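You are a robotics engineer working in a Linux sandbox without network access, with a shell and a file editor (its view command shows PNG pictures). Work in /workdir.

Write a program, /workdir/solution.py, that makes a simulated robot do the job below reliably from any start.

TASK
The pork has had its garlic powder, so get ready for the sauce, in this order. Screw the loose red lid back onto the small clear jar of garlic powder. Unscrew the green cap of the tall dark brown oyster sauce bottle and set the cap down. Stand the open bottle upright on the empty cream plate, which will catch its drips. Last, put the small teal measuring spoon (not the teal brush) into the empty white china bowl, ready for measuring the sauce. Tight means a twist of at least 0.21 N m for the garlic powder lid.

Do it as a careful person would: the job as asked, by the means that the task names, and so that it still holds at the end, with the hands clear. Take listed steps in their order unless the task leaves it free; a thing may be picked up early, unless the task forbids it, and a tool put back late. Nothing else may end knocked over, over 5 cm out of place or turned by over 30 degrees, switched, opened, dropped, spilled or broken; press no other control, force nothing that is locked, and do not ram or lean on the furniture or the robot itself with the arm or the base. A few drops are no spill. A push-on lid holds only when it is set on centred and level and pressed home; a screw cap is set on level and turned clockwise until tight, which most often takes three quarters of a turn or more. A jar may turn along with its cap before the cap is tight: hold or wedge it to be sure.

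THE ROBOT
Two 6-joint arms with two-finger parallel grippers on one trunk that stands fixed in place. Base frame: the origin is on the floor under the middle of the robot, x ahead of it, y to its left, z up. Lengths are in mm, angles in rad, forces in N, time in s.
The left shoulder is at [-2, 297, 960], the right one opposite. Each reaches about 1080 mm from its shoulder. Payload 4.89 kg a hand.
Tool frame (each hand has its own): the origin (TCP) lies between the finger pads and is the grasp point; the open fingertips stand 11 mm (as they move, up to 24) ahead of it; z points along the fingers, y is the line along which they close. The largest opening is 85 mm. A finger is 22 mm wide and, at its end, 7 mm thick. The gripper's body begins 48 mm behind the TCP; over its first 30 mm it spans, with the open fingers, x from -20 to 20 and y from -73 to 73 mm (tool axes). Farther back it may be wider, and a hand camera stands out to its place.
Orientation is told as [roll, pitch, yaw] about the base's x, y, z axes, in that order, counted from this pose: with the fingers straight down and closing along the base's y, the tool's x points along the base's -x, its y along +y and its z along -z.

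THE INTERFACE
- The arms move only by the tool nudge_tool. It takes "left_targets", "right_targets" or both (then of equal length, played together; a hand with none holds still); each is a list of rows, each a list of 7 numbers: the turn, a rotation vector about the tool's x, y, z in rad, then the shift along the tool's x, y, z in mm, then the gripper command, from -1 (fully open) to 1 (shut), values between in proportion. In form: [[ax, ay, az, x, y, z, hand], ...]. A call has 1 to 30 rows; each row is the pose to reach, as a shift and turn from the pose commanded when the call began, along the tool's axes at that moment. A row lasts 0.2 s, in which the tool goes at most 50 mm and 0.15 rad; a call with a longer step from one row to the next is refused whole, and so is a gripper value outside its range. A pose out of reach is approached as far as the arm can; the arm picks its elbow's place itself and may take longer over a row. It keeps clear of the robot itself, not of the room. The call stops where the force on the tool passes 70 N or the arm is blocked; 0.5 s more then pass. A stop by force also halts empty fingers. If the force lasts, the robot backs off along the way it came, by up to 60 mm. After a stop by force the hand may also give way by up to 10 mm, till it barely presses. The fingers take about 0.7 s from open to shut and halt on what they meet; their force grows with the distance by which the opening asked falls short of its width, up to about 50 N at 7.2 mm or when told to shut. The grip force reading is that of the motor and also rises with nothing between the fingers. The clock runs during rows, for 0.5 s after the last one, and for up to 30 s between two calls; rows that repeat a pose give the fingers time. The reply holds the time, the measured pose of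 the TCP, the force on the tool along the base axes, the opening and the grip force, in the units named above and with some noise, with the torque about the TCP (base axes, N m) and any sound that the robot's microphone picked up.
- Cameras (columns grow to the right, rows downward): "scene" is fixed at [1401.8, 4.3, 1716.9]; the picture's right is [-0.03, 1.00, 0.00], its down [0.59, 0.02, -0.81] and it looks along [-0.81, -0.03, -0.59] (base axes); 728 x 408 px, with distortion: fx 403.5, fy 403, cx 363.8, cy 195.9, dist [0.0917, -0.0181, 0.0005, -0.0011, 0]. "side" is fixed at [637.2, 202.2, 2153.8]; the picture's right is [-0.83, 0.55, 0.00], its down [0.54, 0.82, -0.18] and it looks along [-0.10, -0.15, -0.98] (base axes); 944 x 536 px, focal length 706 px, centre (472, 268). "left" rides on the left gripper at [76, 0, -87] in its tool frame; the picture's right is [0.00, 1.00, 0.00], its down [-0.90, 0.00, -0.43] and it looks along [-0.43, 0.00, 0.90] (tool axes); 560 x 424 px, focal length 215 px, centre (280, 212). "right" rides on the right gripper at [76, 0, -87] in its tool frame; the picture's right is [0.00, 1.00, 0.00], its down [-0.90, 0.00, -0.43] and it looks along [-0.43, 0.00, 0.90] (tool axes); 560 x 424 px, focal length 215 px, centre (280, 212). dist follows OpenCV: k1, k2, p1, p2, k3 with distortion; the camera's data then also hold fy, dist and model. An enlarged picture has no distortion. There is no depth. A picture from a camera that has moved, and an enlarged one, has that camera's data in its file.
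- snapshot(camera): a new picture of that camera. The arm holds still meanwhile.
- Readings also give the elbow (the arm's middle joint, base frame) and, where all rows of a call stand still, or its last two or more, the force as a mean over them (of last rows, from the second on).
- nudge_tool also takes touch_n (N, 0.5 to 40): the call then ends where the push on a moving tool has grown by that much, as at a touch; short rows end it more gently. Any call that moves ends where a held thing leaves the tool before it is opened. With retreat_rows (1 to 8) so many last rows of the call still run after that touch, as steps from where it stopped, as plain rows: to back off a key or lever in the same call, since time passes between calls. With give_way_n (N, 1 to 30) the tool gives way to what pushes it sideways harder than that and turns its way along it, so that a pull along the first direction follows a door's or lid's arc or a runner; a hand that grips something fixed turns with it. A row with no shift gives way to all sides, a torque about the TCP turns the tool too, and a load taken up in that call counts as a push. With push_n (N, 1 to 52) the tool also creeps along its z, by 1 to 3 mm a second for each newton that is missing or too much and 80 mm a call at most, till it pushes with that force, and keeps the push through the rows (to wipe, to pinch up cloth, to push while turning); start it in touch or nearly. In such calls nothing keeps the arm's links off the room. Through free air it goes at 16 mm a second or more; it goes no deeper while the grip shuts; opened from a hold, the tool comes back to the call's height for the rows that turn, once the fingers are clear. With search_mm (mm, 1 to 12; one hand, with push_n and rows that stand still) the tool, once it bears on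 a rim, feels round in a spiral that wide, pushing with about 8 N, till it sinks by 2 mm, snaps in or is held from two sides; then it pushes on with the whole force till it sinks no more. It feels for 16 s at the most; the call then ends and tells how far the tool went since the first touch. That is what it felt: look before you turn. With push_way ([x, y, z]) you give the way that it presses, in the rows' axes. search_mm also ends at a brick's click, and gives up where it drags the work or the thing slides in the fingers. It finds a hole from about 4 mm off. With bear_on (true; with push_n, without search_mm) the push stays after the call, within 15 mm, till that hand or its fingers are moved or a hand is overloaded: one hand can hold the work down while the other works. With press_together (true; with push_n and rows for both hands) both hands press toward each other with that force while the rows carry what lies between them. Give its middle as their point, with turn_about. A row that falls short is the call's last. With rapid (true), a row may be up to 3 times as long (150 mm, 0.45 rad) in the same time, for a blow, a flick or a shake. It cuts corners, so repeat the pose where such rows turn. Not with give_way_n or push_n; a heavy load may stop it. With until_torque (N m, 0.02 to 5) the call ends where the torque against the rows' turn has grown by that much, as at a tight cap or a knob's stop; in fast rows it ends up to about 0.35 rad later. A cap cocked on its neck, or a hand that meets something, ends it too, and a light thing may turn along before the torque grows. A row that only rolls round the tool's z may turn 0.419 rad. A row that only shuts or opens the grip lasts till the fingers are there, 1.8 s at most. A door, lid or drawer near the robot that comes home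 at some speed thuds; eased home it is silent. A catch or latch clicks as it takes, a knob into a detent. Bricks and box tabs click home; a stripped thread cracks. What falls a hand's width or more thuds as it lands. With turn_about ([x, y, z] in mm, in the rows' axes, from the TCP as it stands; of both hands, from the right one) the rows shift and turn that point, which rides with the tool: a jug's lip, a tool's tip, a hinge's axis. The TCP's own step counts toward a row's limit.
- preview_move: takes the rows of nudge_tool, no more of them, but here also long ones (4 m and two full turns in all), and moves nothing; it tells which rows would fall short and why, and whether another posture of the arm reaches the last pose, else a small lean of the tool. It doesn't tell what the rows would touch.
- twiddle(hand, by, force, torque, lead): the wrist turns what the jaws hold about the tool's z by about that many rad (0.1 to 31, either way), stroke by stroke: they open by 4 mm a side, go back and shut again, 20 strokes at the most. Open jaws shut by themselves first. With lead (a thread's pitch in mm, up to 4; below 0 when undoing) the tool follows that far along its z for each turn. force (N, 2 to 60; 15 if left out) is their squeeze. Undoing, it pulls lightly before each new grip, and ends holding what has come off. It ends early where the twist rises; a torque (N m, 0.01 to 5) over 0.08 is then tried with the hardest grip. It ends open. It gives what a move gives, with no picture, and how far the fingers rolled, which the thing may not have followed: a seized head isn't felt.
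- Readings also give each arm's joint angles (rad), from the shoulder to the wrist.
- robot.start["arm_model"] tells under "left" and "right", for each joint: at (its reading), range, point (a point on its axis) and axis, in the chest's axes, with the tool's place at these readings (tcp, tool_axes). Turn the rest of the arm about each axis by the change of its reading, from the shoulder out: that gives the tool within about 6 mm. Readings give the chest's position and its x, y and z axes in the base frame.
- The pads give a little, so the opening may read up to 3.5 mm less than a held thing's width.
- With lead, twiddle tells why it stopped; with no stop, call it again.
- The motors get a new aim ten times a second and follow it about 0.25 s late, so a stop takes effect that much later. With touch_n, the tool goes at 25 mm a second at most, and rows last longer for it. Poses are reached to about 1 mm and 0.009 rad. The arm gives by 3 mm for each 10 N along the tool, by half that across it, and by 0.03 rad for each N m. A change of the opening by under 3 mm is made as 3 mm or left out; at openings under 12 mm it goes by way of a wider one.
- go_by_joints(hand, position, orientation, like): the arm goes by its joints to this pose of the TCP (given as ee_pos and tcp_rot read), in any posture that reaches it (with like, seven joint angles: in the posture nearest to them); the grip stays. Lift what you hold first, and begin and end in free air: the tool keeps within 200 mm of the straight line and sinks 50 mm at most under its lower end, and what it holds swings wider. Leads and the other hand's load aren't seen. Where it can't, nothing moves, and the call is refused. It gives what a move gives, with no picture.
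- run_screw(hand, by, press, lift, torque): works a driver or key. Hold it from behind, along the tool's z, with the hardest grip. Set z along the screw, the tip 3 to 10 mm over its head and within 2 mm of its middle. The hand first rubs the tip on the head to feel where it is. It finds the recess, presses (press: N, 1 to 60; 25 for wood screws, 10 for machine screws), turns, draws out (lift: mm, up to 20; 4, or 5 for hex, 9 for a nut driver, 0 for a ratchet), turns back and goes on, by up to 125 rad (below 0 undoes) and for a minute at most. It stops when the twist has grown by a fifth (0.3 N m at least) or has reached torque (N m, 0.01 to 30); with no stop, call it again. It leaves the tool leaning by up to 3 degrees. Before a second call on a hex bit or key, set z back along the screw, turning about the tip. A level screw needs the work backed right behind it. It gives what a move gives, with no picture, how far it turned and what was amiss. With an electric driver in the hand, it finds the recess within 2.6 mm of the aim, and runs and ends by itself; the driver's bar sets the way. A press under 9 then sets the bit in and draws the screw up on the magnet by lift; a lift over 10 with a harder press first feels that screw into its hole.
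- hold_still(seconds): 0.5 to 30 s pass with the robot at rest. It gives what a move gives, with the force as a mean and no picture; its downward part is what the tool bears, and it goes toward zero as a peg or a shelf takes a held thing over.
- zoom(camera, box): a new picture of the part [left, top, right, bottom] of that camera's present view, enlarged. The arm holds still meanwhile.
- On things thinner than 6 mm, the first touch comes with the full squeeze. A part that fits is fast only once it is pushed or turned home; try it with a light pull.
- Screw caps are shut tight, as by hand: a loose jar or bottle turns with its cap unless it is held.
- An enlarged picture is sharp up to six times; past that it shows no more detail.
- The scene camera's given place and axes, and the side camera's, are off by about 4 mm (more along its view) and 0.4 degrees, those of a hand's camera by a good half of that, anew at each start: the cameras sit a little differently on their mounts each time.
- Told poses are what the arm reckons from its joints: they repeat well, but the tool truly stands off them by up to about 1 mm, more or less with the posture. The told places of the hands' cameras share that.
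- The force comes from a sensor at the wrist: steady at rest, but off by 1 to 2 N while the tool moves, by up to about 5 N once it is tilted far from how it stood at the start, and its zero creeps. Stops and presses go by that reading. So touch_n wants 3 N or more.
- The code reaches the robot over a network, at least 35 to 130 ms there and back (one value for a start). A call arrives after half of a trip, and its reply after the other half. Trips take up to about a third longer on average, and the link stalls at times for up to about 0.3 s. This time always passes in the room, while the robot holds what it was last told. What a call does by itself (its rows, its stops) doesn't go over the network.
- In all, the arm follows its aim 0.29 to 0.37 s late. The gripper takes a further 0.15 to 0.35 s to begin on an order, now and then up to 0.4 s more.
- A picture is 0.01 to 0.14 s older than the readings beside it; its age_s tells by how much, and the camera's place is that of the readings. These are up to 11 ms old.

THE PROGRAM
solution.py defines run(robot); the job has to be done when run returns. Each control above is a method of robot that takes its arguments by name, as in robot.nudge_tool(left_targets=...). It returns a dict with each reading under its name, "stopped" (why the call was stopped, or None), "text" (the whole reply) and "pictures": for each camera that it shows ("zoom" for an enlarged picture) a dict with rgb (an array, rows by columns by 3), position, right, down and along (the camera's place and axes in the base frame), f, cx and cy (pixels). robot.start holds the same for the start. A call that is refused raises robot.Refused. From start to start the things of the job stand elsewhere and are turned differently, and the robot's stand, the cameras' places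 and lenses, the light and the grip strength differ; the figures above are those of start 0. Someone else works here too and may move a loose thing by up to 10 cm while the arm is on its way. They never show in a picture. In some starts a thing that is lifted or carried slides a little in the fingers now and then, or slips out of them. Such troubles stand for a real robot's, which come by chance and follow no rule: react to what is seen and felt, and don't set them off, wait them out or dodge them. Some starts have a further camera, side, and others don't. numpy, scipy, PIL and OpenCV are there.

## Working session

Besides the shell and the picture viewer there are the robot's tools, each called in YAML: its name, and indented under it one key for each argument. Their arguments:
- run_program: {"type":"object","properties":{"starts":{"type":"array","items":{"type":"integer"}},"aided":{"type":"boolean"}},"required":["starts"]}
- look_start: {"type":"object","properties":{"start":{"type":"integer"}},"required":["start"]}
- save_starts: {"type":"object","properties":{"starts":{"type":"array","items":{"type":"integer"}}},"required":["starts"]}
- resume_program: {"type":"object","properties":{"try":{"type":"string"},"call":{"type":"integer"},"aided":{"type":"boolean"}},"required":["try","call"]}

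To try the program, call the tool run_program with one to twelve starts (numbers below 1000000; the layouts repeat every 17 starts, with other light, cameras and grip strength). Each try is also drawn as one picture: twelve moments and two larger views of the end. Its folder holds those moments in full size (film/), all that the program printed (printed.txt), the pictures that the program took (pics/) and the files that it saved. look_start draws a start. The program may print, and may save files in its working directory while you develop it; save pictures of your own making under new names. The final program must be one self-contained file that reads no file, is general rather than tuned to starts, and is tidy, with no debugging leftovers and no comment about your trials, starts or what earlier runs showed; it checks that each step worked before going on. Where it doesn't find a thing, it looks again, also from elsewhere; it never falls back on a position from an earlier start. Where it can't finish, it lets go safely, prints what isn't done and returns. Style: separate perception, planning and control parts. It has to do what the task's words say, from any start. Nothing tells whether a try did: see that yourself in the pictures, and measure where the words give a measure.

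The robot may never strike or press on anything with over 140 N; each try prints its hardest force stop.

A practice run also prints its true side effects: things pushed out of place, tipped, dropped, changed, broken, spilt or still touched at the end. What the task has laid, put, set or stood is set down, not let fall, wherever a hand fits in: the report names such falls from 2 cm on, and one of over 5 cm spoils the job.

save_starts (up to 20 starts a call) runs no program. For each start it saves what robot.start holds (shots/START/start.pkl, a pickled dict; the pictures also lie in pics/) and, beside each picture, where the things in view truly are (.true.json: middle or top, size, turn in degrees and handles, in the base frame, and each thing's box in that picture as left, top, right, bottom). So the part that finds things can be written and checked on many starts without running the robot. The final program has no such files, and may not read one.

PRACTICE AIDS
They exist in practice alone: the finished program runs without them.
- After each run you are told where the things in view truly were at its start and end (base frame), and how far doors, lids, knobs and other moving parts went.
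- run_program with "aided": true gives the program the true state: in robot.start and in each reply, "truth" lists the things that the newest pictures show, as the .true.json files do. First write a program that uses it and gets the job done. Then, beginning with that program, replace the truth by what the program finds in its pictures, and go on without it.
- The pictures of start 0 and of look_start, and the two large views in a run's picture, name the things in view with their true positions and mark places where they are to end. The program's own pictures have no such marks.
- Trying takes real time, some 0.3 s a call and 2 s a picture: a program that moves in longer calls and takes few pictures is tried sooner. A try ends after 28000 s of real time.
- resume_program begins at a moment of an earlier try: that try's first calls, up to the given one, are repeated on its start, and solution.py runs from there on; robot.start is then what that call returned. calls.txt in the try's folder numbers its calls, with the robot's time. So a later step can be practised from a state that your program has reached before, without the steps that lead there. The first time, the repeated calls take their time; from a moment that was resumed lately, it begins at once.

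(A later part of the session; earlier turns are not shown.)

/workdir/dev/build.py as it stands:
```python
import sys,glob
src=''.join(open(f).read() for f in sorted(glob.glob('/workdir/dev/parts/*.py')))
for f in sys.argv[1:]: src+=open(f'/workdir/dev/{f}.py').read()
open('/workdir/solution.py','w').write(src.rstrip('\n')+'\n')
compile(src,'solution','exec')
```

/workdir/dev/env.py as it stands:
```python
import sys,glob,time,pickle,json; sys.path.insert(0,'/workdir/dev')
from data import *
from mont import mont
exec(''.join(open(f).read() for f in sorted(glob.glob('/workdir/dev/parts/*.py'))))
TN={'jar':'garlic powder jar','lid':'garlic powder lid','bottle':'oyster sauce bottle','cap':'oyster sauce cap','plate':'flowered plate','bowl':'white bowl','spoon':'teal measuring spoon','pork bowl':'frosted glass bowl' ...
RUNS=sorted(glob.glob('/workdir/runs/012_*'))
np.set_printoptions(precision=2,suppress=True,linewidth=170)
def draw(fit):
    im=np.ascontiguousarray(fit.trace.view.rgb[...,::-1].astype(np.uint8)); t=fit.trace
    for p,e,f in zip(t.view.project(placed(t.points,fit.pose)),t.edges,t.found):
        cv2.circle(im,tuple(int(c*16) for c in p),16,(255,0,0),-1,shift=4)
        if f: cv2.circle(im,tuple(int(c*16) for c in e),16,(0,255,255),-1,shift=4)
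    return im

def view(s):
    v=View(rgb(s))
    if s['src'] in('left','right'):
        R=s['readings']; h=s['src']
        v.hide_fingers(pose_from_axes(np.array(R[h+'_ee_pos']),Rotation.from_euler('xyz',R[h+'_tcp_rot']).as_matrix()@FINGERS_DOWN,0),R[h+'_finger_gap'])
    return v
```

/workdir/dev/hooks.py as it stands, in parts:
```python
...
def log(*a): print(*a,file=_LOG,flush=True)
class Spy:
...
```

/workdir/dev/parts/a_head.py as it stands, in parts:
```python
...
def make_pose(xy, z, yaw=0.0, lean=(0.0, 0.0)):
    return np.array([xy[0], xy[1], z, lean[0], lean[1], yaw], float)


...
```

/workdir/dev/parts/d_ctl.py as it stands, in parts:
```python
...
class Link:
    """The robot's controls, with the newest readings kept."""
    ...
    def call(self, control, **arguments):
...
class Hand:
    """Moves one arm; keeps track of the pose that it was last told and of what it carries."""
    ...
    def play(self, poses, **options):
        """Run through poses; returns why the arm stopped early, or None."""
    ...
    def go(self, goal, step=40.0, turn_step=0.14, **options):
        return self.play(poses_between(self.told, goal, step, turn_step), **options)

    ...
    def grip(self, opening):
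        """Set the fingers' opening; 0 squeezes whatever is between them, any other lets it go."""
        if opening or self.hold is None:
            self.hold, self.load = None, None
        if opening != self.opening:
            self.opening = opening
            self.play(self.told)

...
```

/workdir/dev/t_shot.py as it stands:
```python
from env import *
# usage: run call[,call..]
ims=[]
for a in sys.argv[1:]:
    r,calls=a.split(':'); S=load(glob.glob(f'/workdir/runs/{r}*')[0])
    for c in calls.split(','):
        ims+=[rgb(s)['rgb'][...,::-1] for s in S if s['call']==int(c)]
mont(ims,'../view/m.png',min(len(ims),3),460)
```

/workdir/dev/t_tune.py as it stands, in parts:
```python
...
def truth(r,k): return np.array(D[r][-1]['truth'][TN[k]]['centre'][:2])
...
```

run_program:
  starts: [85,86,87,88,89,90,91,92,93,94,95,97]
  aided: true

```text
start 85: the program ran to its end; ended at 393 s after 236 calls; force stops 0; side effects: none; picture: runs/022_start85/film.png
truly, at the start (base frame, mm): garlic powder jar middle [485.0, -65.0, 970.0], turned 105.0 degrees; oyster sauce bottle middle [469.0, 41.0, 1061.0], turned -1.0 degrees; flowered plate middle [750.0, 230.0, 926.0], turned 90.0 degrees; teal measuring spoon middle [854.0, -282.0, 917.0], turned 1.0 degrees; white bowl middle [825.0, 10.0, 957.0], turned 90.0 degrees; oyster sauce cap middle [469.0, 41.0, 1204.0], turned -1.0 degrees
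truly, at the end (base frame, mm): garlic powder jar middle [485.0, -64.0, 970.0], turned 107.0 degrees; oyster sauce bottle middle [750.0, 225.0, 1066.0], turned 1.0 degrees; flowered plate middle [750.0, 230.0, 926.0], turned 90.0 degrees; teal measuring spoon middle [830.0, 13.0, 951.0], turned 39.0 degrees; white bowl middle [825.0, 10.0, 957.0], turned 90.0 degrees; garlic powder lid middle [485.0, -64.0, 1021.0], turned -29.0 degrees; frosted glass bowl middle [624.0, -330.0, 992.0], turned 90.0 degrees; oyster sauce cap middle [661.0, -6.0, 921.0], turned -106.0 degrees; cutting board middle [566.0, -322.0, 922.0], turned 99.0 degrees
scenario ['bottle', '175', 'slip'] (np.float64(0.0), 0)
!! [96] what the left hand held has slipped out
!! [111] artificial
!! [149] the fingers missed the spoon
!! [168] the fingers missed the spoon
!! [186] the fingers missed the spoon
!! [204] the fingers missed the spoon
calls 236 t 392.7

start 86: the program ran to its end; ended at 247 s after 156 calls; force stops 0; side effects: none; picture: runs/022_start86/film.png
truly, at the start (base frame, mm): garlic powder jar middle [435.0, -115.0, 970.0], turned 105.0 degrees; oyster sauce bottle middle [432.0, 15.0, 1061.0], turned 94.0 degrees; flowered plate middle [700.0, 180.0, 926.0], turned 90.0 degrees; teal measuring spoon middle [788.0, -178.0, 917.0], turned 3.0 degrees; white bowl middle [775.0, -40.0, 957.0], turned 90.0 degrees; oyster sauce cap middle [432.0, 15.0, 1204.0], turned 94.0 degrees
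truly, at the end (base frame, mm): garlic powder jar middle [433.0, -115.0, 970.0], turned 103.0 degrees; oyster sauce bottle middle [691.0, 185.0, 1066.0], turned 91.0 degrees; flowered plate middle [712.0, 181.0, 926.0], turned 84.0 degrees; teal measuring spoon middle [781.0, -43.0, 953.0], turned -4.0 degrees; white bowl middle [775.0, -40.0, 957.0], turned 90.0 degrees; garlic powder lid middle [433.0, -115.0, 1021.0], turned -44.0 degrees; oyster sauce cap middle [609.0, -59.0, 921.0], turned -23.0 degrees; frosted glass bowl middle [574.0, -380.0, 992.0], turned 90.0 degrees
scenario ['bottle', '135', 'slip'] (np.float64(0.0), 1)
!! [96] what the left hand held has slipped out
!! [112] artificial
calls 156 t 246.9

start 87: the program ran to its end; ended at 222 s after 168 calls; force stops 2, the hardest at 70 N; side effects: garlic powder/cap is still touched; garlic powder was dropped, not set down; picture: runs/022_start87/film.png
truly, at the start (base frame, mm): garlic powder jar middle [517.0, -116.0, 970.0], turned -84.0 degrees; oyster sauce bottle middle [544.0, -17.0, 1061.0], turned 101.0 degrees; flowered plate middle [750.0, 130.0, 926.0], turned 90.0 degrees; teal measuring spoon middle [857.0, -357.0, 917.0], turned -96.0 degrees; white bowl middle [825.0, -90.0, 957.0], turned 90.0 degrees; oyster sauce cap middle [544.0, -17.0, 1204.0], turned 101.0 degrees
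truly, at the end (base frame, mm): garlic powder jar middle [634.0, -118.0, 970.0], turned -81.0 degrees; oyster sauce bottle middle [543.0, -17.0, 1061.0], turned 101.0 degrees; flowered plate middle [750.0, 130.0, 926.0], turned 90.0 degrees; teal measuring spoon middle [857.0, -357.0, 917.0], turned -96.0 degrees; white bowl middle [825.0, -90.0, 957.0], turned 90.0 degrees; garlic powder lid middle [589.0, -131.0, 1316.0], turned 90.0 degrees; oyster sauce cap middle [543.0, -17.0, 1204.0], turned 101.0 degrees; frosted glass bowl middle [624.0, -430.0, 992.0], turned 90.0 degrees
scenario ['bottle', '125', 'slip'] (np.float64(0.0), 2)
!! [51] the lid went on cocked
!! [73] the jar is nowhere to be seen
!! [94] the jar is nowhere to be seen
!! [121] the jar is nowhere to be seen
!! [142] the jar is nowhere to be seen
!! [163] the jar is nowhere to be seen
Not done: screwing the lid onto the garlic powder jar; unscrewing the oyster sauce cap; setting the cap down; standing the bottle on the plate; putting the spoon into the bowl (the jar is nowhere to be seen).
!! [165] the right hand did not get to its pose: stopped in row 18 (right hand): the force on the tool passed its limit at 70 N (the readings are from after the stop); the commanded pose is now the measured one
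!! [167] the right hand did not get to its pose: stopped in row 3 (right hand): the force on the tool passed its limit at 70 N (the readings are from after the stop); the commanded pose is now the measured one
calls 168 t 222.1

start 88: the program ran to its end; ended at 238 s after 151 calls; force stops 0; side effects: none; picture: runs/022_start88/film.png
truly, at the start (base frame, mm): garlic powder jar middle [496.0, -72.0, 970.0], turned -167.0 degrees; oyster sauce bottle middle [541.0, 46.0, 1061.0], turned 25.0 degrees; flowered plate middle [750.0, 180.0, 926.0], turned 90.0 degrees; teal measuring spoon middle [875.0, -309.0, 917.0], turned -115.0 degrees; white bowl middle [825.0, -40.0, 957.0], turned 90.0 degrees; oyster sauce cap middle [541.0, 46.0, 1204.0], turned 25.0 degrees
truly, at the end (base frame, mm): garlic powder jar middle [495.0, -70.0, 970.0], turned -173.0 degrees; oyster sauce bottle middle [760.0, 199.0, 1066.0], turned 27.0 degrees; flowered plate middle [769.0, 193.0, 926.0], turned 92.0 degrees; teal measuring spoon middle [825.0, -40.0, 948.0], turned -136.0 degrees; white bowl middle [825.0, -40.0, 957.0], turned 90.0 degrees; garlic powder lid middle [495.0, -70.0, 1021.0], turned -62.0 degrees; oyster sauce cap middle [664.0, -58.0, 921.0], turned -90.0 degrees; frosted glass bowl middle [624.0, -380.0, 992.0], turned 90.0 degrees
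truly, parts that move: kitchen scale tare button slides from 0 (shut) to 2 (open) mm: -0 at the start, -0 to -0 on the way, -0 at the end
scenario ['bottle', '110', 'slip'] (np.float64(0.0), 3)
!! [100] artificial
calls 151 t 238.2

start 89: the program ran to its end; ended at 229 s after 138 calls; force stops 0; side effects: none; picture: runs/022_start89/film.png
truly, at the start (base frame, mm): garlic powder jar middle [441.0, -76.0, 970.0], turned 75.0 degrees; oyster sauce bottle middle [467.0, 47.0, 1061.0], turned 155.0 degrees; flowered plate middle [700.0, 180.0, 926.0], turned 90.0 degrees; teal measuring spoon middle [817.0, -381.0, 917.0], turned -84.0 degrees; white bowl middle [775.0, -40.0, 957.0], turned 90.0 degrees; oyster sauce cap middle [467.0, 47.0, 1204.0], turned 155.0 degrees
truly, at the end (base frame, mm): garlic powder jar middle [442.0, -75.0, 970.0], turned 74.0 degrees; oyster sauce bottle middle [709.0, 184.0, 1066.0], turned 161.0 degrees; flowered plate middle [702.0, 187.0, 926.0], turned 91.0 degrees; teal measuring spoon middle [779.0, -34.0, 952.0], turned -107.0 degrees; white bowl middle [775.0, -39.0, 957.0], turned 91.0 degrees; garlic powder lid middle [442.0, -75.0, 1021.0], turned -43.0 degrees; oyster sauce cap middle [613.0, -56.0, 921.0], turned 42.0 degrees; frosted glass bowl middle [574.0, -380.0, 992.0], turned 90.0 degrees
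truly, parts that move: kitchen scale tare button slides from 0 (shut) to 2 (open) mm: -0 at the start, -0 to -0 on the way, -0 at the end
scenario ['bottle', '95', 'slip'] (np.float64(0.0), 4)
!! [96] artificial
calls 138 t 228.8

start 90: the program ran to its end; ended at 262 s after 152 calls; force stops 0; side effects: none; picture: runs/022_start90/film.png
truly, at the start (base frame, mm): garlic powder jar middle [487.0, -66.0, 970.0], turned 12.0 degrees; oyster sauce bottle middle [490.0, 51.0, 1061.0], turned -148.0 degrees; flowered plate middle [700.0, 180.0, 926.0], turned 90.0 degrees; teal measuring spoon middle [785.0, -318.0, 917.0], turned 142.0 degrees; white bowl middle [775.0, -40.0, 957.0], turned 90.0 degrees; oyster sauce cap middle [490.0, 51.0, 1204.0], turned -148.0 degrees; frosted glass bowl middle [574.0, -380.0, 992.0], turned 90.0 degrees
truly, at the end (base frame, mm): garlic powder jar middle [486.0, -65.0, 970.0], turned 13.0 degrees; oyster sauce bottle middle [701.0, 174.0, 1066.0], turned -148.0 degrees; flowered plate middle [700.0, 180.0, 926.0], turned 90.0 degrees; teal measuring spoon middle [784.0, -42.0, 953.0], turned 133.0 degrees; white bowl middle [775.0, -40.0, 957.0], turned 90.0 degrees; garlic powder lid middle [486.0, -65.0, 1021.0], turned -65.0 degrees; oyster sauce cap middle [611.0, -58.0, 921.0], turned 122.0 degrees; frosted glass bowl middle [574.0, -380.0, 992.0], turned 90.0 degrees
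truly, parts that move: kitchen scale tare button slides from 0 (shut) to 2 (open) mm: -0 at the start, -0 to -0 on the way, -0 at the end
scenario ['bottle', '145', 'slip'] (np.float64(0.0), 5)
!! [103] artificial
calls 152 t 262.0

start 91: the program ran to its end; ended at 239 s after 150 calls; force stops 0; side effects: none; picture: runs/022_start91/film.png
truly, at the start (base frame, mm): garlic powder jar middle [456.0, 60.0, 970.0], turned -146.0 degrees; oyster sauce bottle middle [570.0, 90.0, 1061.0], turned 90.0 degrees; flowered plate middle [750.0, 230.0, 926.0], turned 90.0 degrees; teal measuring spoon middle [809.0, -294.0, 917.0], turned -93.0 degrees; white bowl middle [825.0, 10.0, 957.0], turned 90.0 degrees; oyster sauce cap middle [570.0, 90.0, 1204.0], turned 90.0 degrees
truly, at the end (base frame, mm): garlic powder jar middle [456.0, 61.0, 970.0], turned -142.0 degrees; oyster sauce bottle middle [736.0, 230.0, 1066.0], turned 89.0 degrees; flowered plate middle [756.0, 234.0, 926.0], turned 88.0 degrees; teal measuring spoon middle [807.0, 5.0, 951.0], turned 12.0 degrees; white bowl middle [823.0, 9.0, 957.0], turned 89.0 degrees; garlic powder lid middle [456.0, 61.0, 1021.0], turned -100.0 degrees; frosted glass bowl middle [624.0, -330.0, 992.0], turned 90.0 degrees; oyster sauce cap middle [668.0, -6.0, 921.0], turned -25.0 degrees; cutting board middle [566.0, -322.0, 922.0], turned 99.0 degrees
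truly, parts that move: kitchen scale tare button slides from 0 (shut) to 2 (open) mm: -0 at the start, -0 to -0 on the way, -0 at the end
scenario ['bottle', '125', 'slip'] (np.float64(0.0), 6)
!! [99] artificial
calls 150 t 239.3

start 92: the program ran to its end; ended at 292 s after 178 calls; force stops 0; side effects: none; picture: runs/022_start92/film.png
truly, at the start (base frame, mm): garlic powder jar middle [494.0, -41.0, 970.0], turned -134.0 degrees; oyster sauce bottle middle [618.0, 68.0, 1061.0], turned 139.0 degrees; flowered plate middle [800.0, 180.0, 926.0], turned 90.0 degrees; teal measuring spoon middle [925.0, -284.0, 917.0], turned 96.0 degrees; white bowl middle [875.0, -40.0, 957.0], turned 90.0 degrees; oyster sauce cap middle [618.0, 68.0, 1204.0], turned 139.0 degrees
truly, at the end (base frame, mm): garlic powder jar middle [494.0, -41.0, 970.0], turned -137.0 degrees; oyster sauce bottle middle [821.0, 195.0, 1066.0], turned 137.0 degrees; flowered plate middle [822.0, 197.0, 926.0], turned 90.0 degrees; teal measuring spoon middle [884.0, -48.0, 953.0], turned 139.0 degrees; white bowl middle [875.0, -40.0, 957.0], turned 90.0 degrees; garlic powder lid middle [494.0, -41.0, 1021.0], turned -87.0 degrees; oyster sauce cap middle [709.0, -57.0, 921.0], turned 38.0 degrees; frosted glass bowl middle [674.0, -380.0, 992.0], turned 90.0 degrees
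truly, parts that move: kitchen scale tare button slides from 0 (shut) to 2 (open) mm: -0 at the start, -0 to -0 on the way, -0 at the end
scenario ['bottle', '135', 'silent'] (np.float64(0.0), 7)
!! [93] the cap is no longer where it was
!! [108] the cap is no longer where it was
!! [142] the plate is no longer where it was
calls 178 t 292.4

start 93: the program ran to its end; ended at 254 s after 157 calls; force stops 0; side effects: none; picture: runs/022_start93/film.png
truly, at the start (base frame, mm): garlic powder jar middle [540.0, -65.0, 970.0], turned 131.0 degrees; oyster sauce bottle middle [496.0, 53.0, 1061.0], turned 82.0 degrees; flowered plate middle [750.0, 180.0, 926.0], turned 90.0 degrees; teal measuring spoon middle [809.0, -388.0, 917.0], turned -105.0 degrees; white bowl middle [825.0, -40.0, 957.0], turned 90.0 degrees; oyster sauce cap middle [496.0, 53.0, 1204.0], turned 82.0 degrees
truly, at the end (base frame, mm): garlic powder jar middle [541.0, -64.0, 970.0], turned 128.0 degrees; oyster sauce bottle middle [757.0, 178.0, 1066.0], turned 81.0 degrees; flowered plate middle [750.0, 180.0, 926.0], turned 90.0 degrees; teal measuring spoon middle [808.0, -45.0, 951.0], turned 10.0 degrees; white bowl middle [825.0, -40.0, 957.0], turned 90.0 degrees; garlic powder lid middle [541.0, -64.0, 1021.0], turned 111.0 degrees; oyster sauce cap middle [662.0, -63.0, 921.0], turned -13.0 degrees; frosted glass bowl middle [624.0, -380.0, 992.0], turned 90.0 degrees
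truly, parts that move: kitchen scale tare button slides from 0 (shut) to 2 (open) mm: -0 at the start, -0 to -0 on the way, -0 at the end
scenario ['bottle', '125', 'silent'] (np.float64(0.0), 8)
calls 157 t 253.5

start 94: the program ran to its end; ended at 266 s after 152 calls; force stops 0; side effects: none; picture: runs/022_start94/film.png
truly, at the start (base frame, mm): garlic powder jar middle [505.0, -6.0, 970.0], turned -9.0 degrees; oyster sauce bottle middle [545.0, 97.0, 1061.0], turned -12.0 degrees; flowered plate middle [750.0, 230.0, 926.0], turned 90.0 degrees; teal measuring spoon middle [813.0, -224.0, 917.0], turned -84.0 degrees; white bowl middle [825.0, 10.0, 957.0], turned 90.0 degrees; oyster sauce cap middle [545.0, 97.0, 1204.0], turned -12.0 degrees
truly, at the end (base frame, mm): garlic powder jar middle [507.0, -6.0, 970.0], turned -5.0 degrees; oyster sauce bottle middle [745.0, 229.0, 1066.0], turned 5.0 degrees; flowered plate middle [757.0, 230.0, 926.0], turned 84.0 degrees; teal measuring spoon middle [813.0, 13.0, 952.0], turned -12.0 degrees; white bowl middle [825.0, 10.0, 957.0], turned 90.0 degrees; garlic powder lid middle [507.0, -6.0, 1021.0], turned -62.0 degrees; frosted glass bowl middle [624.0, -330.0, 992.0], turned 90.0 degrees; oyster sauce cap middle [669.0, -8.0, 921.0], turned -130.0 degrees; cutting board middle [566.0, -322.0, 922.0], turned 99.0 degrees
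truly, parts that move: kitchen scale tare button slides from 0 (shut) to 2 (open) mm: -0 at the start, -0 to -0 on the way, -0 at the end
scenario ['bottle', '110', 'silent'] (np.float64(0.0), 9)
!! [101] what the left hand held has slipped out
calls 152 t 265.9

start 95: the program ran to its end; ended at 231 s after 137 calls; force stops 0; side effects: none; picture: runs/022_start95/film.png
truly, at the start (base frame, mm): garlic powder jar middle [468.0, -55.0, 970.0], turned 140.0 degrees; oyster sauce bottle middle [571.0, 51.0, 1061.0], turned -90.0 degrees; flowered plate middle [750.0, 180.0, 926.0], turned 90.0 degrees; teal measuring spoon middle [837.0, -384.0, 917.0], turned -115.0 degrees; white bowl middle [825.0, -40.0, 957.0], turned 90.0 degrees; oyster sauce cap middle [571.0, 51.0, 1204.0], turned -90.0 degrees
truly, at the end (base frame, mm): garlic powder jar middle [470.0, -55.0, 970.0], turned 139.0 degrees; oyster sauce bottle middle [758.0, 171.0, 1066.0], turned -90.0 degrees; flowered plate middle [750.0, 181.0, 926.0], turned 90.0 degrees; teal measuring spoon middle [809.0, -34.0, 951.0], turned -13.0 degrees; white bowl middle [825.0, -40.0, 957.0], turned 90.0 degrees; garlic powder lid middle [470.0, -55.0, 1021.0], turned -79.0 degrees; oyster sauce cap middle [663.0, -55.0, 921.0], turned 156.0 degrees; frosted glass bowl middle [624.0, -380.0, 992.0], turned 90.0 degrees
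scenario ['bottle', '55', 'slip'] (np.float64(0.0), 10)
!! [97] artificial
calls 137 t 231.3

start 97: the program ran to its end; ended at 264 s after 148 calls; force stops 0; side effects: none; picture: runs/022_start97/film.png
truly, at the start (base frame, mm): garlic powder jar middle [435.0, -65.0, 970.0], turned 105.0 degrees; oyster sauce bottle middle [468.0, 50.0, 1061.0], turned 34.0 degrees; flowered plate middle [700.0, 230.0, 926.0], turned 90.0 degrees; teal measuring spoon middle [763.0, -263.0, 917.0], turned -75.0 degrees; white bowl middle [775.0, 10.0, 957.0], turned 90.0 degrees; oyster sauce cap middle [468.0, 50.0, 1204.0], turned 34.0 degrees; frosted glass bowl middle [574.0, -330.0, 992.0], turned 90.0 degrees
truly, at the end (base frame, mm): garlic powder jar middle [436.0, -63.0, 970.0], turned 107.0 degrees; oyster sauce bottle middle [688.0, 220.0, 1066.0], turned 34.0 degrees; flowered plate middle [700.0, 230.0, 926.0], turned 90.0 degrees; teal measuring spoon middle [763.0, 11.0, 953.0], turned -10.0 degrees; white bowl middle [775.0, 10.0, 957.0], turned 90.0 degrees; garlic powder lid middle [436.0, -63.0, 1021.0], turned -41.0 degrees; frosted glass bowl middle [574.0, -330.0, 992.0], turned 90.0 degrees; oyster sauce cap middle [611.0, -8.0, 921.0], turned -79.0 degrees; cutting board middle [516.0, -322.0, 922.0], turned 99.0 degrees
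truly, parts that move: kitchen scale tare button slides from 0 (shut) to 2 (open) mm: -0 at the start, -0 to -0 on the way, -0 at the end
scenario ['bottle', '210', 'slip'] (np.float64(0.0), 12)
!! [98] artificial
calls 148 t 264.4
```

```bash
cd /workdir && cat > dev/seg.sh <<'E'
#!/bin/bash
echo == $1; grep -v "egg roll" /workdir/runs/$1/log.txt | awk -v a="[$2]" -v b="[$3]" 'index($0,a){f=1} index($0,b){f=0} f' | grep -v snapshot | cut -c1-${4:-230} | sed -e "s/'mount.*//" -e 's/truth oyster sauce//' -e 's/truth garlic powder//' -e 's/(right hand)//' -e 's/(left hand)//'
E
chmod +x dev/seg.sh; dev/seg.sh 022_start87 20 66
```

```text
== 022_start87
  [20] t28.8 r n5 p[660.8 -110.0 979.0] r[0.002 0.0 0.677] F[0.6 0.0 0.1] T[-0.02 0.07 0.01] g85.1/0.0   
  [21] zoom right measure lid
## measure ('lid', ([ 660.65, -109.19,  914.  ,    0.  ,    0.  ,    0.  ]), 'sup', 0.9, 'truth', ([ 660., -110.,  922.]), 
  [22] t32.0 r n12 p[660.8 -110.0 933.8] r[0.002 0.0 0.677] F[0.3 0.2 0.2] T[-0.05 0.04 0.02] g85.1/0.0 {'touch_n': 5.0}  
  [23] t34.5 r n1 p[660.8 -110.0 933.9] r[0.0 0.0 0.677] F[0.4 0.1 0.4] T[-0.03 0.05 0.02] g63.6/56.5   
      lid [660.0, -110.0, 922.0] -> [660.0, -110.0, 944.0] {'yaw': 90.0, 'tilt': 0}
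  [24] t35.6 r n2 p[660.8 -110.0 956.2] r[0.0 0.0 0.677] F[0.5 0.0 -0.3] T[-0.01 0.1 -0.01] g63.6/56.8   
      lid [660.0, -110.0, 944.0] -> [581.0, -133.0, 1070.0] {'yaw': 36.0, 'tilt': 0}
  [25] t37.8 r n7 p[581.5 -133.2 1074.9] r[0.002 0.0 -0.262] F[0.6 0.3 -0.6] T[-0.06 0.07 0.01] g63.6/56.3   
  [26] zoom right measure jar
## measure ('jar', ([ 518.09, -115.39,  914.  ,    0.  ,    0.  ,    1.67]), 'sup', 1.11, 'truth', ([ 517., -116.,  970.]), 
  [27] zoom right held_lid 
## held_lid (([-1.75, -0.25, 14.92]), ([ -0.31,   5.36, -57.05]), 'sup', 0.62, 'lid', ([ 583.13, -133.87, 1059.98]), ([ 581., -133., 1070.]))
      lid [581.0, -133.0, 1070.0] -> [517.0, -119.0, 1053.0] {'yaw': 98.0, 'tilt': 6}
  [28] t40.8 r n9 p[517.6 -119.0 1052.8] r[0.096 -0.005 0.84] F[0.5 -0.1 -0.4] T[0.0 0.06 0.02] g63.1/55.4   
  [29] zoom right held_lid 
## held_lid (([-1.2 ,  0.17,  7.94]), ([ -0.55,   0.07, -57.3 ]), 'sup', 0.77, 'lid', ([ 517.74, -117.46, 1044.92]), ([ 517., -119., 1053.]))
      lid [517.0, -119.0, 1053.0] -> [517.0, -118.0, 1039.0] {'yaw': 98.0, 'tilt': 1}
  [30] t42.3 r n3 p[517.2 -117.3 1038.5] r[0.001 -0.014 0.839] F[0.4 0.0 0.4] T[-0.01 0.03 0.01] g63.1/54.9   
  [31] t43.8 r n4 p[517.2 -117.3 1038.8] r[0.001 -0.014 0.839] F[0.6 0.1 0.5] T[-0.03 0.08 0.02] g63.1/54.6   
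      lid [517.0, -118.0, 1039.0] -> [517.0, -118.0, 1034.0] {'yaw': 98.0, 'tilt': 1}
  [32] t45.2 r n6 p[517.5 -117.1 1033.4] r[0.003 -0.014 0.839] F[0.0 -0.3 1.1] T[-0.03 0.01 0.01] g63.1/55.0 {'touch_n': 4.0} row 4 : touch 
  [33] t46.7 r n4 p[517.4 -116.8 1033.2] r[0.004 -0.011 0.839] F[-0.3 -0.6 7.4] T[0.12 0.15 0.02] g63.1/55.4   
## contact_side [-0.42  0.91]
      lid [517.0, -117.0, 1034.0] -> [517.0, -118.0, 1042.0] {'yaw': 98.0, 'tilt': 1}
  [34] t48.0 r n3 p[517.4 -117.4 1041.0] r[-0.002 -0.01 0.84] F[0.1 0.1 -0.4] T[-0.03 0.0 -0.01] g63.1/54.7   
  [35] zoom right held_lid 
## held_lid (([-1.27,  0.  ,  7.94]), ([ -0. ,   0. , -57.3]), 'sup', 0.77, 'lid', ([ 518.31, -116.4 , 1033.07]), ([ 517., -118., 1042.]))
  [36] t49.1 r n1 p[517.3 -116.2 1039.1] r[-0.002 0.003 0.84] F[0.3 -0.5 -0.1] T[0.08 0.04 0.0] g63.1/55.3   
  [37] t50.7 r n4 p[517.3 -116.2 1039.1] r[-0.002 0.003 0.84] F[0.1 -0.4 0.1] T[0.06 0.0 0.0] g63.1/55.3   
      lid [517.0, -117.0, 1040.0] -> [517.0, -117.0, 1026.0] {'yaw': 98.0, 'tilt': 0}
  [38] t52.5 r n6 p[517.1 -116.0 1025.0] r[-0.002 0.003 0.84] F[0.5 -0.5 0.7] T[0.06 0.07 0.01] g63.1/55.6 {'touch_n': 4.0} row 6 : touch 
  [39] t53.6 r n2 p[517.2 -115.8 1024.6] r[-0.003 0.0 0.84] F[-2.5 -2.1 19.6] T[0.07 0.18 -0.01] g63.1/55.3   
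  [40] t54.5 r n1 p[517.3 -115.8 1024.6] r[-0.003 0.0 0.84] F[-2.2 -2.1 19.3] T[0.08 0.16 -0.01] g63.1/55.7   
  [41] t55.5 r n4 p[517.2 -115.6 1025.1] r[-0.005 -0.005 0.829] F[1.2 -0.3 1.7] T[0.06 0.1 -0.02] g63.1/55.2 {'until_torque': 0.15} row 2 : the torque grew by the amount asked 
## turn (True, 1)
  [42] t56.6 r n2 p[517.5 -115.6 1024.6] r[-0.003 -0.004 0.832] F[-2.1 -2.2 21.5] T[0.01 0.11 -0.02] g63.1/55.3   
  [43] t58.1 r n4 p[518.6 -115.3 1024.5] r[-0.002 -0.007 1.138] F[-0.4 -0.1 22.3] T[0.04 0.06 -0.3] g63.1/55.8   
## turn (False, -17)
  [44] t59.3 r n2 p[517.8 -115.6 1024.9] r[0.004 -0.002 1.148] F[1.9 0.3 1.6] T[-0.04 0.02 0.0] g63.1/55.1   
  [45] t60.6 r n1 p[517.7 -115.4 1024.1] r[0.004 -0.002 1.148] F[0.5 -0.1 -0.1] T[0.0 0.06 0.0] g77.7/0.0   
  [46] t62.5 r n6 p[518.2 -114.4 1035.6] r[0.0 0.002 0.445] F[0.2 -0.9 -0.1] T[0.12 0.01 0.01] g77.7/0.1   
  [47] t65.0 r n1 p[518.4 -114.7 1035.8] r[0.0 0.002 0.445] F[0.5 -1.3 2.3] T[0.11 0.07 0.02] g64.0/57.0   
  [48] t66.1 r n2 p[518.5 -114.7 1035.6] r[0.0 0.0 0.445] F[-2.1 -2.8 22.7] T[0.1 0.3 0.01] g64.0/58.0   
  [49] t67.5 r n3 p[518.2 -113.9 1035.6] r[0.002 -0.002 0.733] F[-0.3 0.0 22.5] T[-0.08 0.28 -0.31] g64.0/57.9   
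## turn (False, -34)
  [50] t68.6 r n2 p[517.7 -114.4 1035.8] r[0.003 -0.005 0.744] F[1.0 1.6 3.3] T[0.01 -0.04 0.0] g64.0/57.1   
      jar [517.0, -115.0, 970.0] -> [517.0, -115.0, 1000.0] {'yaw': -52.0, 'tilt': 0}
      lid [517.0, -115.0, 1024.0] -> [517.0, -115.0, 1054.0] {'yaw': 133.0, 'tilt': 0}
  [51] t70.5 r n6 p[517.8 -114.4 1065.7] r[0.001 -0.002 0.744] F[0.9 -0.2 -1.7] T[0.01 0.12 0.0] g64.0/57.4   
!! SETBACK the lid went on cocked
      jar [517.0, -115.0, 1000.0] -> [453.0, -115.0, 1009.0] {'yaw': 86.0, 'tilt': 0}
      lid [517.0, -115.0, 1054.0] -> [453.0, -116.0, 1063.0] {'yaw': -89.0, 'tilt': 0}
  [52] t74.9 r n18 p[451.6 -115.5 1074.8] r[-0.002 0.001 -3.133] F[1.2 0.2 -1.7] T[-0.03 0.16 -0.03] g64.0/57.3   
  [53] zoom right measure jar
## measure ('jar', None, 'sup', 0.11, 'truth', ([ 453., -115., 1009.]), 
      jar [453.0, -115.0, 1009.0] -> [572.0, -128.0, 1212.0] {'yaw': -71.0, 'tilt': 0}
      lid [453.0, -116.0, 1063.0] -> [572.0, -128.0, 1266.0] {'yaw': 114.0, 'tilt': 0}
  [57] t81.6 r n20 p[572.9 -127.6 1278.1] r[0.002 0.0 0.419] F[0.7 -0.4 -1.9] T[0.03 0.09 -0.01] g64.0/57.1   
      jar [572.0, -128.0, 1212.0] -> [589.0, -130.0, 1244.0] {'yaw': -95.0, 'tilt': 0}
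      lid [572.0, -128.0, 1266.0] -> [589.0, -130.0, 1298.0] {'yaw': 91.0, 'tilt': 0}
  [58] t83.0 r n3 p[590.3 -129.6 1309.5] r[0.002 0.005 0.007] F[0.4 -0.2 -1.7] T[0.01 0.03 -0.01] g64.0/57.9   
      jar [589.0, -130.0, 1243.0] -> [479.0, -21.0, 1263.0] {'yaw': -66.0, 'tilt': 0}
      lid [589.0, -130.0, 1298.0] -> [479.0, -21.0, 1317.0] {'yaw': 119.0, 'tilt': 0}
  [62] t86.8 r n4 p[479.9 -20.3 1328.8] r[0.004 0.004 0.506] F[0.9 -0.3 -1.4] T[0.03 0.09 -0.01] g64.0/58.0   
      jar [479.0, -21.0, 1263.0] -> [639.0, -330.0, 1226.0] {'yaw': -94.0, 'tilt': 17}
      lid [479.0, -21.0, 1318.0] -> [623.0, -330.0, 1278.0] {'yaw': 91.0, 'tilt': 17}
```

```bash
cd /workdir/dev && sed -n 38,44p ../runs/022_start87/calls.txt | cut -c1-150; python3 t_shot.py 022_start87:26,27,29,35,53; cat > exp1.py <<'E'

def run(robot):
    spy=Spy(robot); link=Link(spy); h=Hand(link,'right',None); h.opening=0
    xy=np.array([517.4,-115.6]); yaw=h.told[5]
    def P(z,yaw): return make_pose(xy,z,yaw)
    h.go(P(1025.5,yaw),5); h.grip(77); h.go(P(1035.7,yaw+1.0)); h.grip(0); yaw+=1.0
    h.go(P(1035.7-9.5,yaw),5)
    for k in range(4):
        st=h.play([P(1035.7-9.5,y) for y in np.linspace(yaw,yaw-0.5,6)[1:]],until_torque=0.15); yaw=h.told[5]
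        log('truth',spy.truth.get('garlic powder jar'),spy.truth.get('garlic powder lid'))
        if st: break
    log('back')
    for k in range(5):
        st=h.play([P(1035.7-9.5,y) for y in np.linspace(yaw,yaw+0.5,6)[1:]]); yaw=h.told[5]
        log('truth',spy.truth.get('garlic powder jar',{}).get('yaw'),spy.truth.get('garlic powder lid',{}).get('yaw'))
    h.go(P(1035.7,yaw),5); h.go(P(1055.7,yaw),5); link.call('snapshot',camera='scene')
    print(open('log.txt').read())
E
python3 build.py hooks exp1
```

```text
38 52.5 s nudge_tool
39 53.6 s nudge_tool
40 54.5 s nudge_tool
41 55.5 s nudge_tool
42 56.6 s nudge_tool
43 58.1 s nudge_tool
44 59.3 s nudge_tool
```

View /workdir/view/m.png

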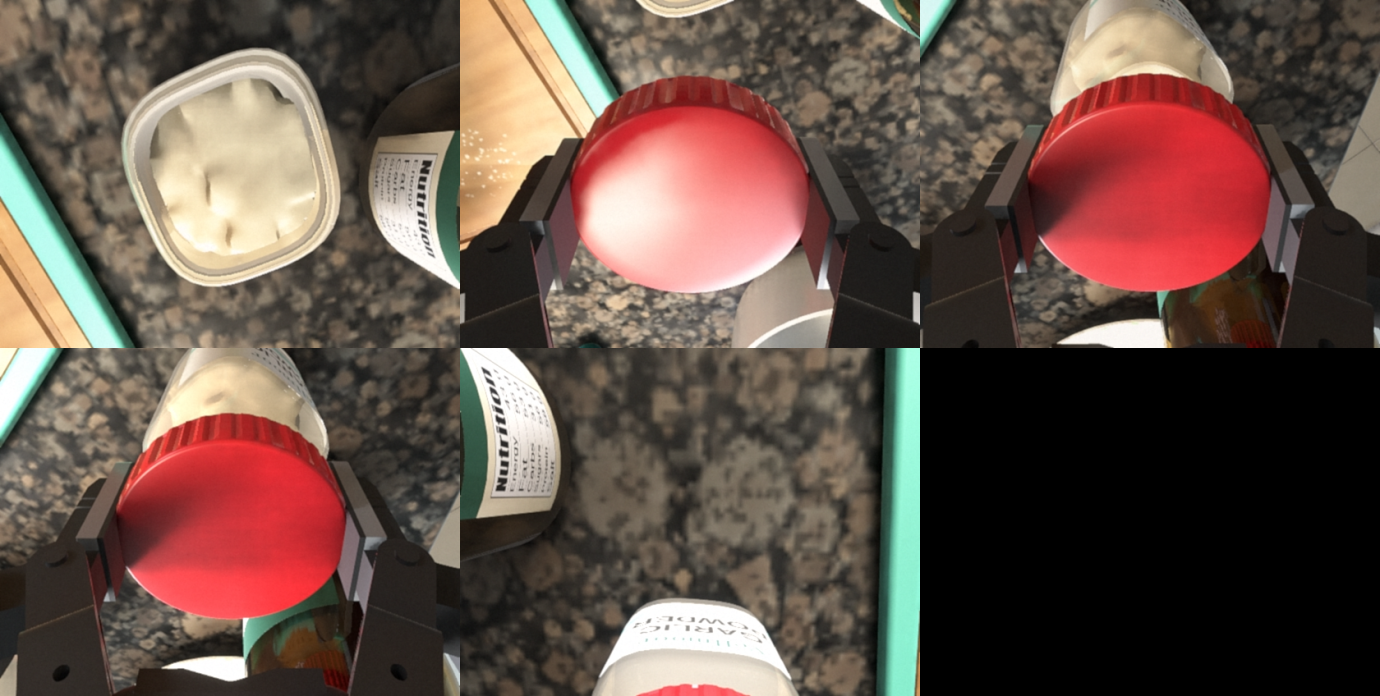

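resume_program:
  try: "022_start87"
  call: 40
  aided: true

```text
start 87: the program ran to its end; ended at 81 s after 17 calls; force stops 0; side effects: garlic powder was pushed out of place; garlic powder/cap is still touched; picture: runs/023_start87/film.png
truly, at the start (base frame, mm): garlic powder jar middle [517.0, -116.0, 970.0], turned -84.0 degrees; oyster sauce bottle middle [544.0, -17.0, 1061.0], turned 101.0 degrees; flowered plate middle [750.0, 130.0, 926.0], turned 90.0 degrees; teal measuring spoon middle [857.0, -357.0, 917.0], turned -96.0 degrees; white bowl middle [825.0, -90.0, 957.0], turned 90.0 degrees; oyster sauce cap middle [544.0, -17.0, 1204.0], turned 101.0 degrees
truly, at the end (base frame, mm): garlic powder jar middle [518.0, -116.0, 1000.0], turned 60.0 degrees; oyster sauce bottle middle [546.0, -17.0, 1061.0], turned 104.0 degrees; flowered plate middle [750.0, 130.0, 926.0], turned 90.0 degrees; teal measuring spoon middle [857.0, -357.0, 917.0], turned -96.0 degrees; white bowl middle [825.0, -90.0, 957.0], turned 90.0 degrees; garlic powder lid middle [518.0, -116.0, 1053.0], turned 132.0 degrees; oyster sauce cap middle [546.0, -17.0, 1204.0], turned 104.0 degrees; cutting board middle [566.0, -422.0, 922.0], turned 99.0 degrees; frosted glass bowl middle [624.0, -430.0, 992.0], turned 90.0 degrees
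 'centre': [517.0, -116.0, 970.0], 'size': [66.0, 66.0, 112.0], 'yaw': -85.0, 'tilt': 0, 'foot_top_z': [914.0, 1026.0]} {'name': 'garlic powder lid', 'centre': [517.0, -116.0, 1023.0], 'size': [64.0, 64.0, 16.0], 'yaw': 41.0, 'tilt': 0, 'foot_top_z': [1015.0, 1032.0]}
  [8] t68.2 r n5 p[517.6 -115.7 1025.9] r[0.005 -0.002 0.347] F[-0.3 -1.6 19.5] T[-0.05 0.1 0.04] g63.6/57.8 {'until_torque': 0.15}  
truth {'name': 'garlic powder jar', 'centre': [517.0, -116.0, 970.0], 'size': [66.0, 66.0, 112.0], 'yaw': -85.0, 'tilt': 0, 'foot_top_z': [914.0, 1026.0]} {'name': 'garlic powder lid', 'centre': [517.0, -116.0, 1023.0], 'size': [64.0, 64.0, 16.0], 'yaw': 13.0, 'tilt': 0, 'foot_top_z': [1015.0, 1031.0]}
  [9] t69.9 r n5 p[517.7 -115.6 1025.7] r[0.007 -0.004 -0.078] F[0.6 0.1 1.5] T[-0.04 0.14 -0.02] g63.6/57.6 {'until_torque': 0.15} row 5 (right hand): the torque grew by the amount asked 
truth {'name': 'garlic powder jar', 'centre': [517.0, -116.0, 970.0], 'size': [66.0, 66.0, 112.0], 'yaw': -84.0, 'tilt': 0, 'foot_top_z': [914.0, 1026.0]} {'name': 'garlic powder lid', 'centre': [517.0, -116.0, 1023.0], 'size': [64.0, 64.0, 16.0], 'yaw': -12.0, 'tilt': 0, 'foot_top_z': [1015.0, 1031.0]}
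back
  [10] t71.7 r n5 p[517.7 -115.6 1025.8] r[0.002 -0.004 0.428] F[0.9 0.5 -0.4] T[0.01 0.05 -0.01] g63.6/56.7   
truth -55.0 17.0
  [11] t73.4 r n5 p[517.8 -115.3 1025.9] r[0.0 0.0 0.927] F[1.2 -0.3 -0.2] T[0.05 0.09 -0.01] g63.6/57.4   
truth -26.0 46.0
  [12] t75.2 r n5 p[517.8 -115.8 1025.7] r[0.003 -0.002 1.431] F[0.7 0.3 0.2] T[-0.05 0.16 -0.02] g63.6/57.1   
truth 3.0 75.0
  [13] t76.9 r n5 p[517.8 -115.8 1025.7] r[0.003 0.0 1.929] F[0.7 -0.1 0.0] T[0.0 0.09 -0.01] g63.6/56.9   
truth 31.0 103.0
  [14] t78.7 r n5 p[517.8 -115.9 1025.7] r[0.003 0.0 2.426] F[0.8 -0.1 -0.1] T[0.01 0.09 -0.03] g63.6/57.1   
truth 60.0 132.0
     truth garlic powder jar [518.0, -116.0, 970.0] -> [518.0, -116.0, 979.0] {'yaw': 60.0, 'tilt': 0}
     truth garlic powder lid [518.0, -116.0, 1023.0] -> [518.0, -116.0, 1032.0] {'yaw': 132.0, 'tilt': 0}
  [15] t79.8 r n2 p[517.9 -115.9 1034.9] r[0.003 0.0 2.426] F[1.0 -0.1 -1.2] T[0.01 0.14 -0.01] g63.6/57.8   
     truth garlic powder jar [518.0, -116.0, 979.0] -> [518.0, -116.0, 1000.0] {'yaw': 60.0, 'tilt': 0}
     truth garlic powder lid [518.0, -116.0, 1032.0] -> [518.0, -116.0, 1053.0] {'yaw': 132.0, 'tilt': 0}
  [16] t81.3 r n4 p[517.5 -116.2 1055.3] r[0.003 0.0 2.426] F[0.7 0.0 -2.0] T[0.0 0.06 -0.01] g63.6/58.0   
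  [17] snapshot scene
```

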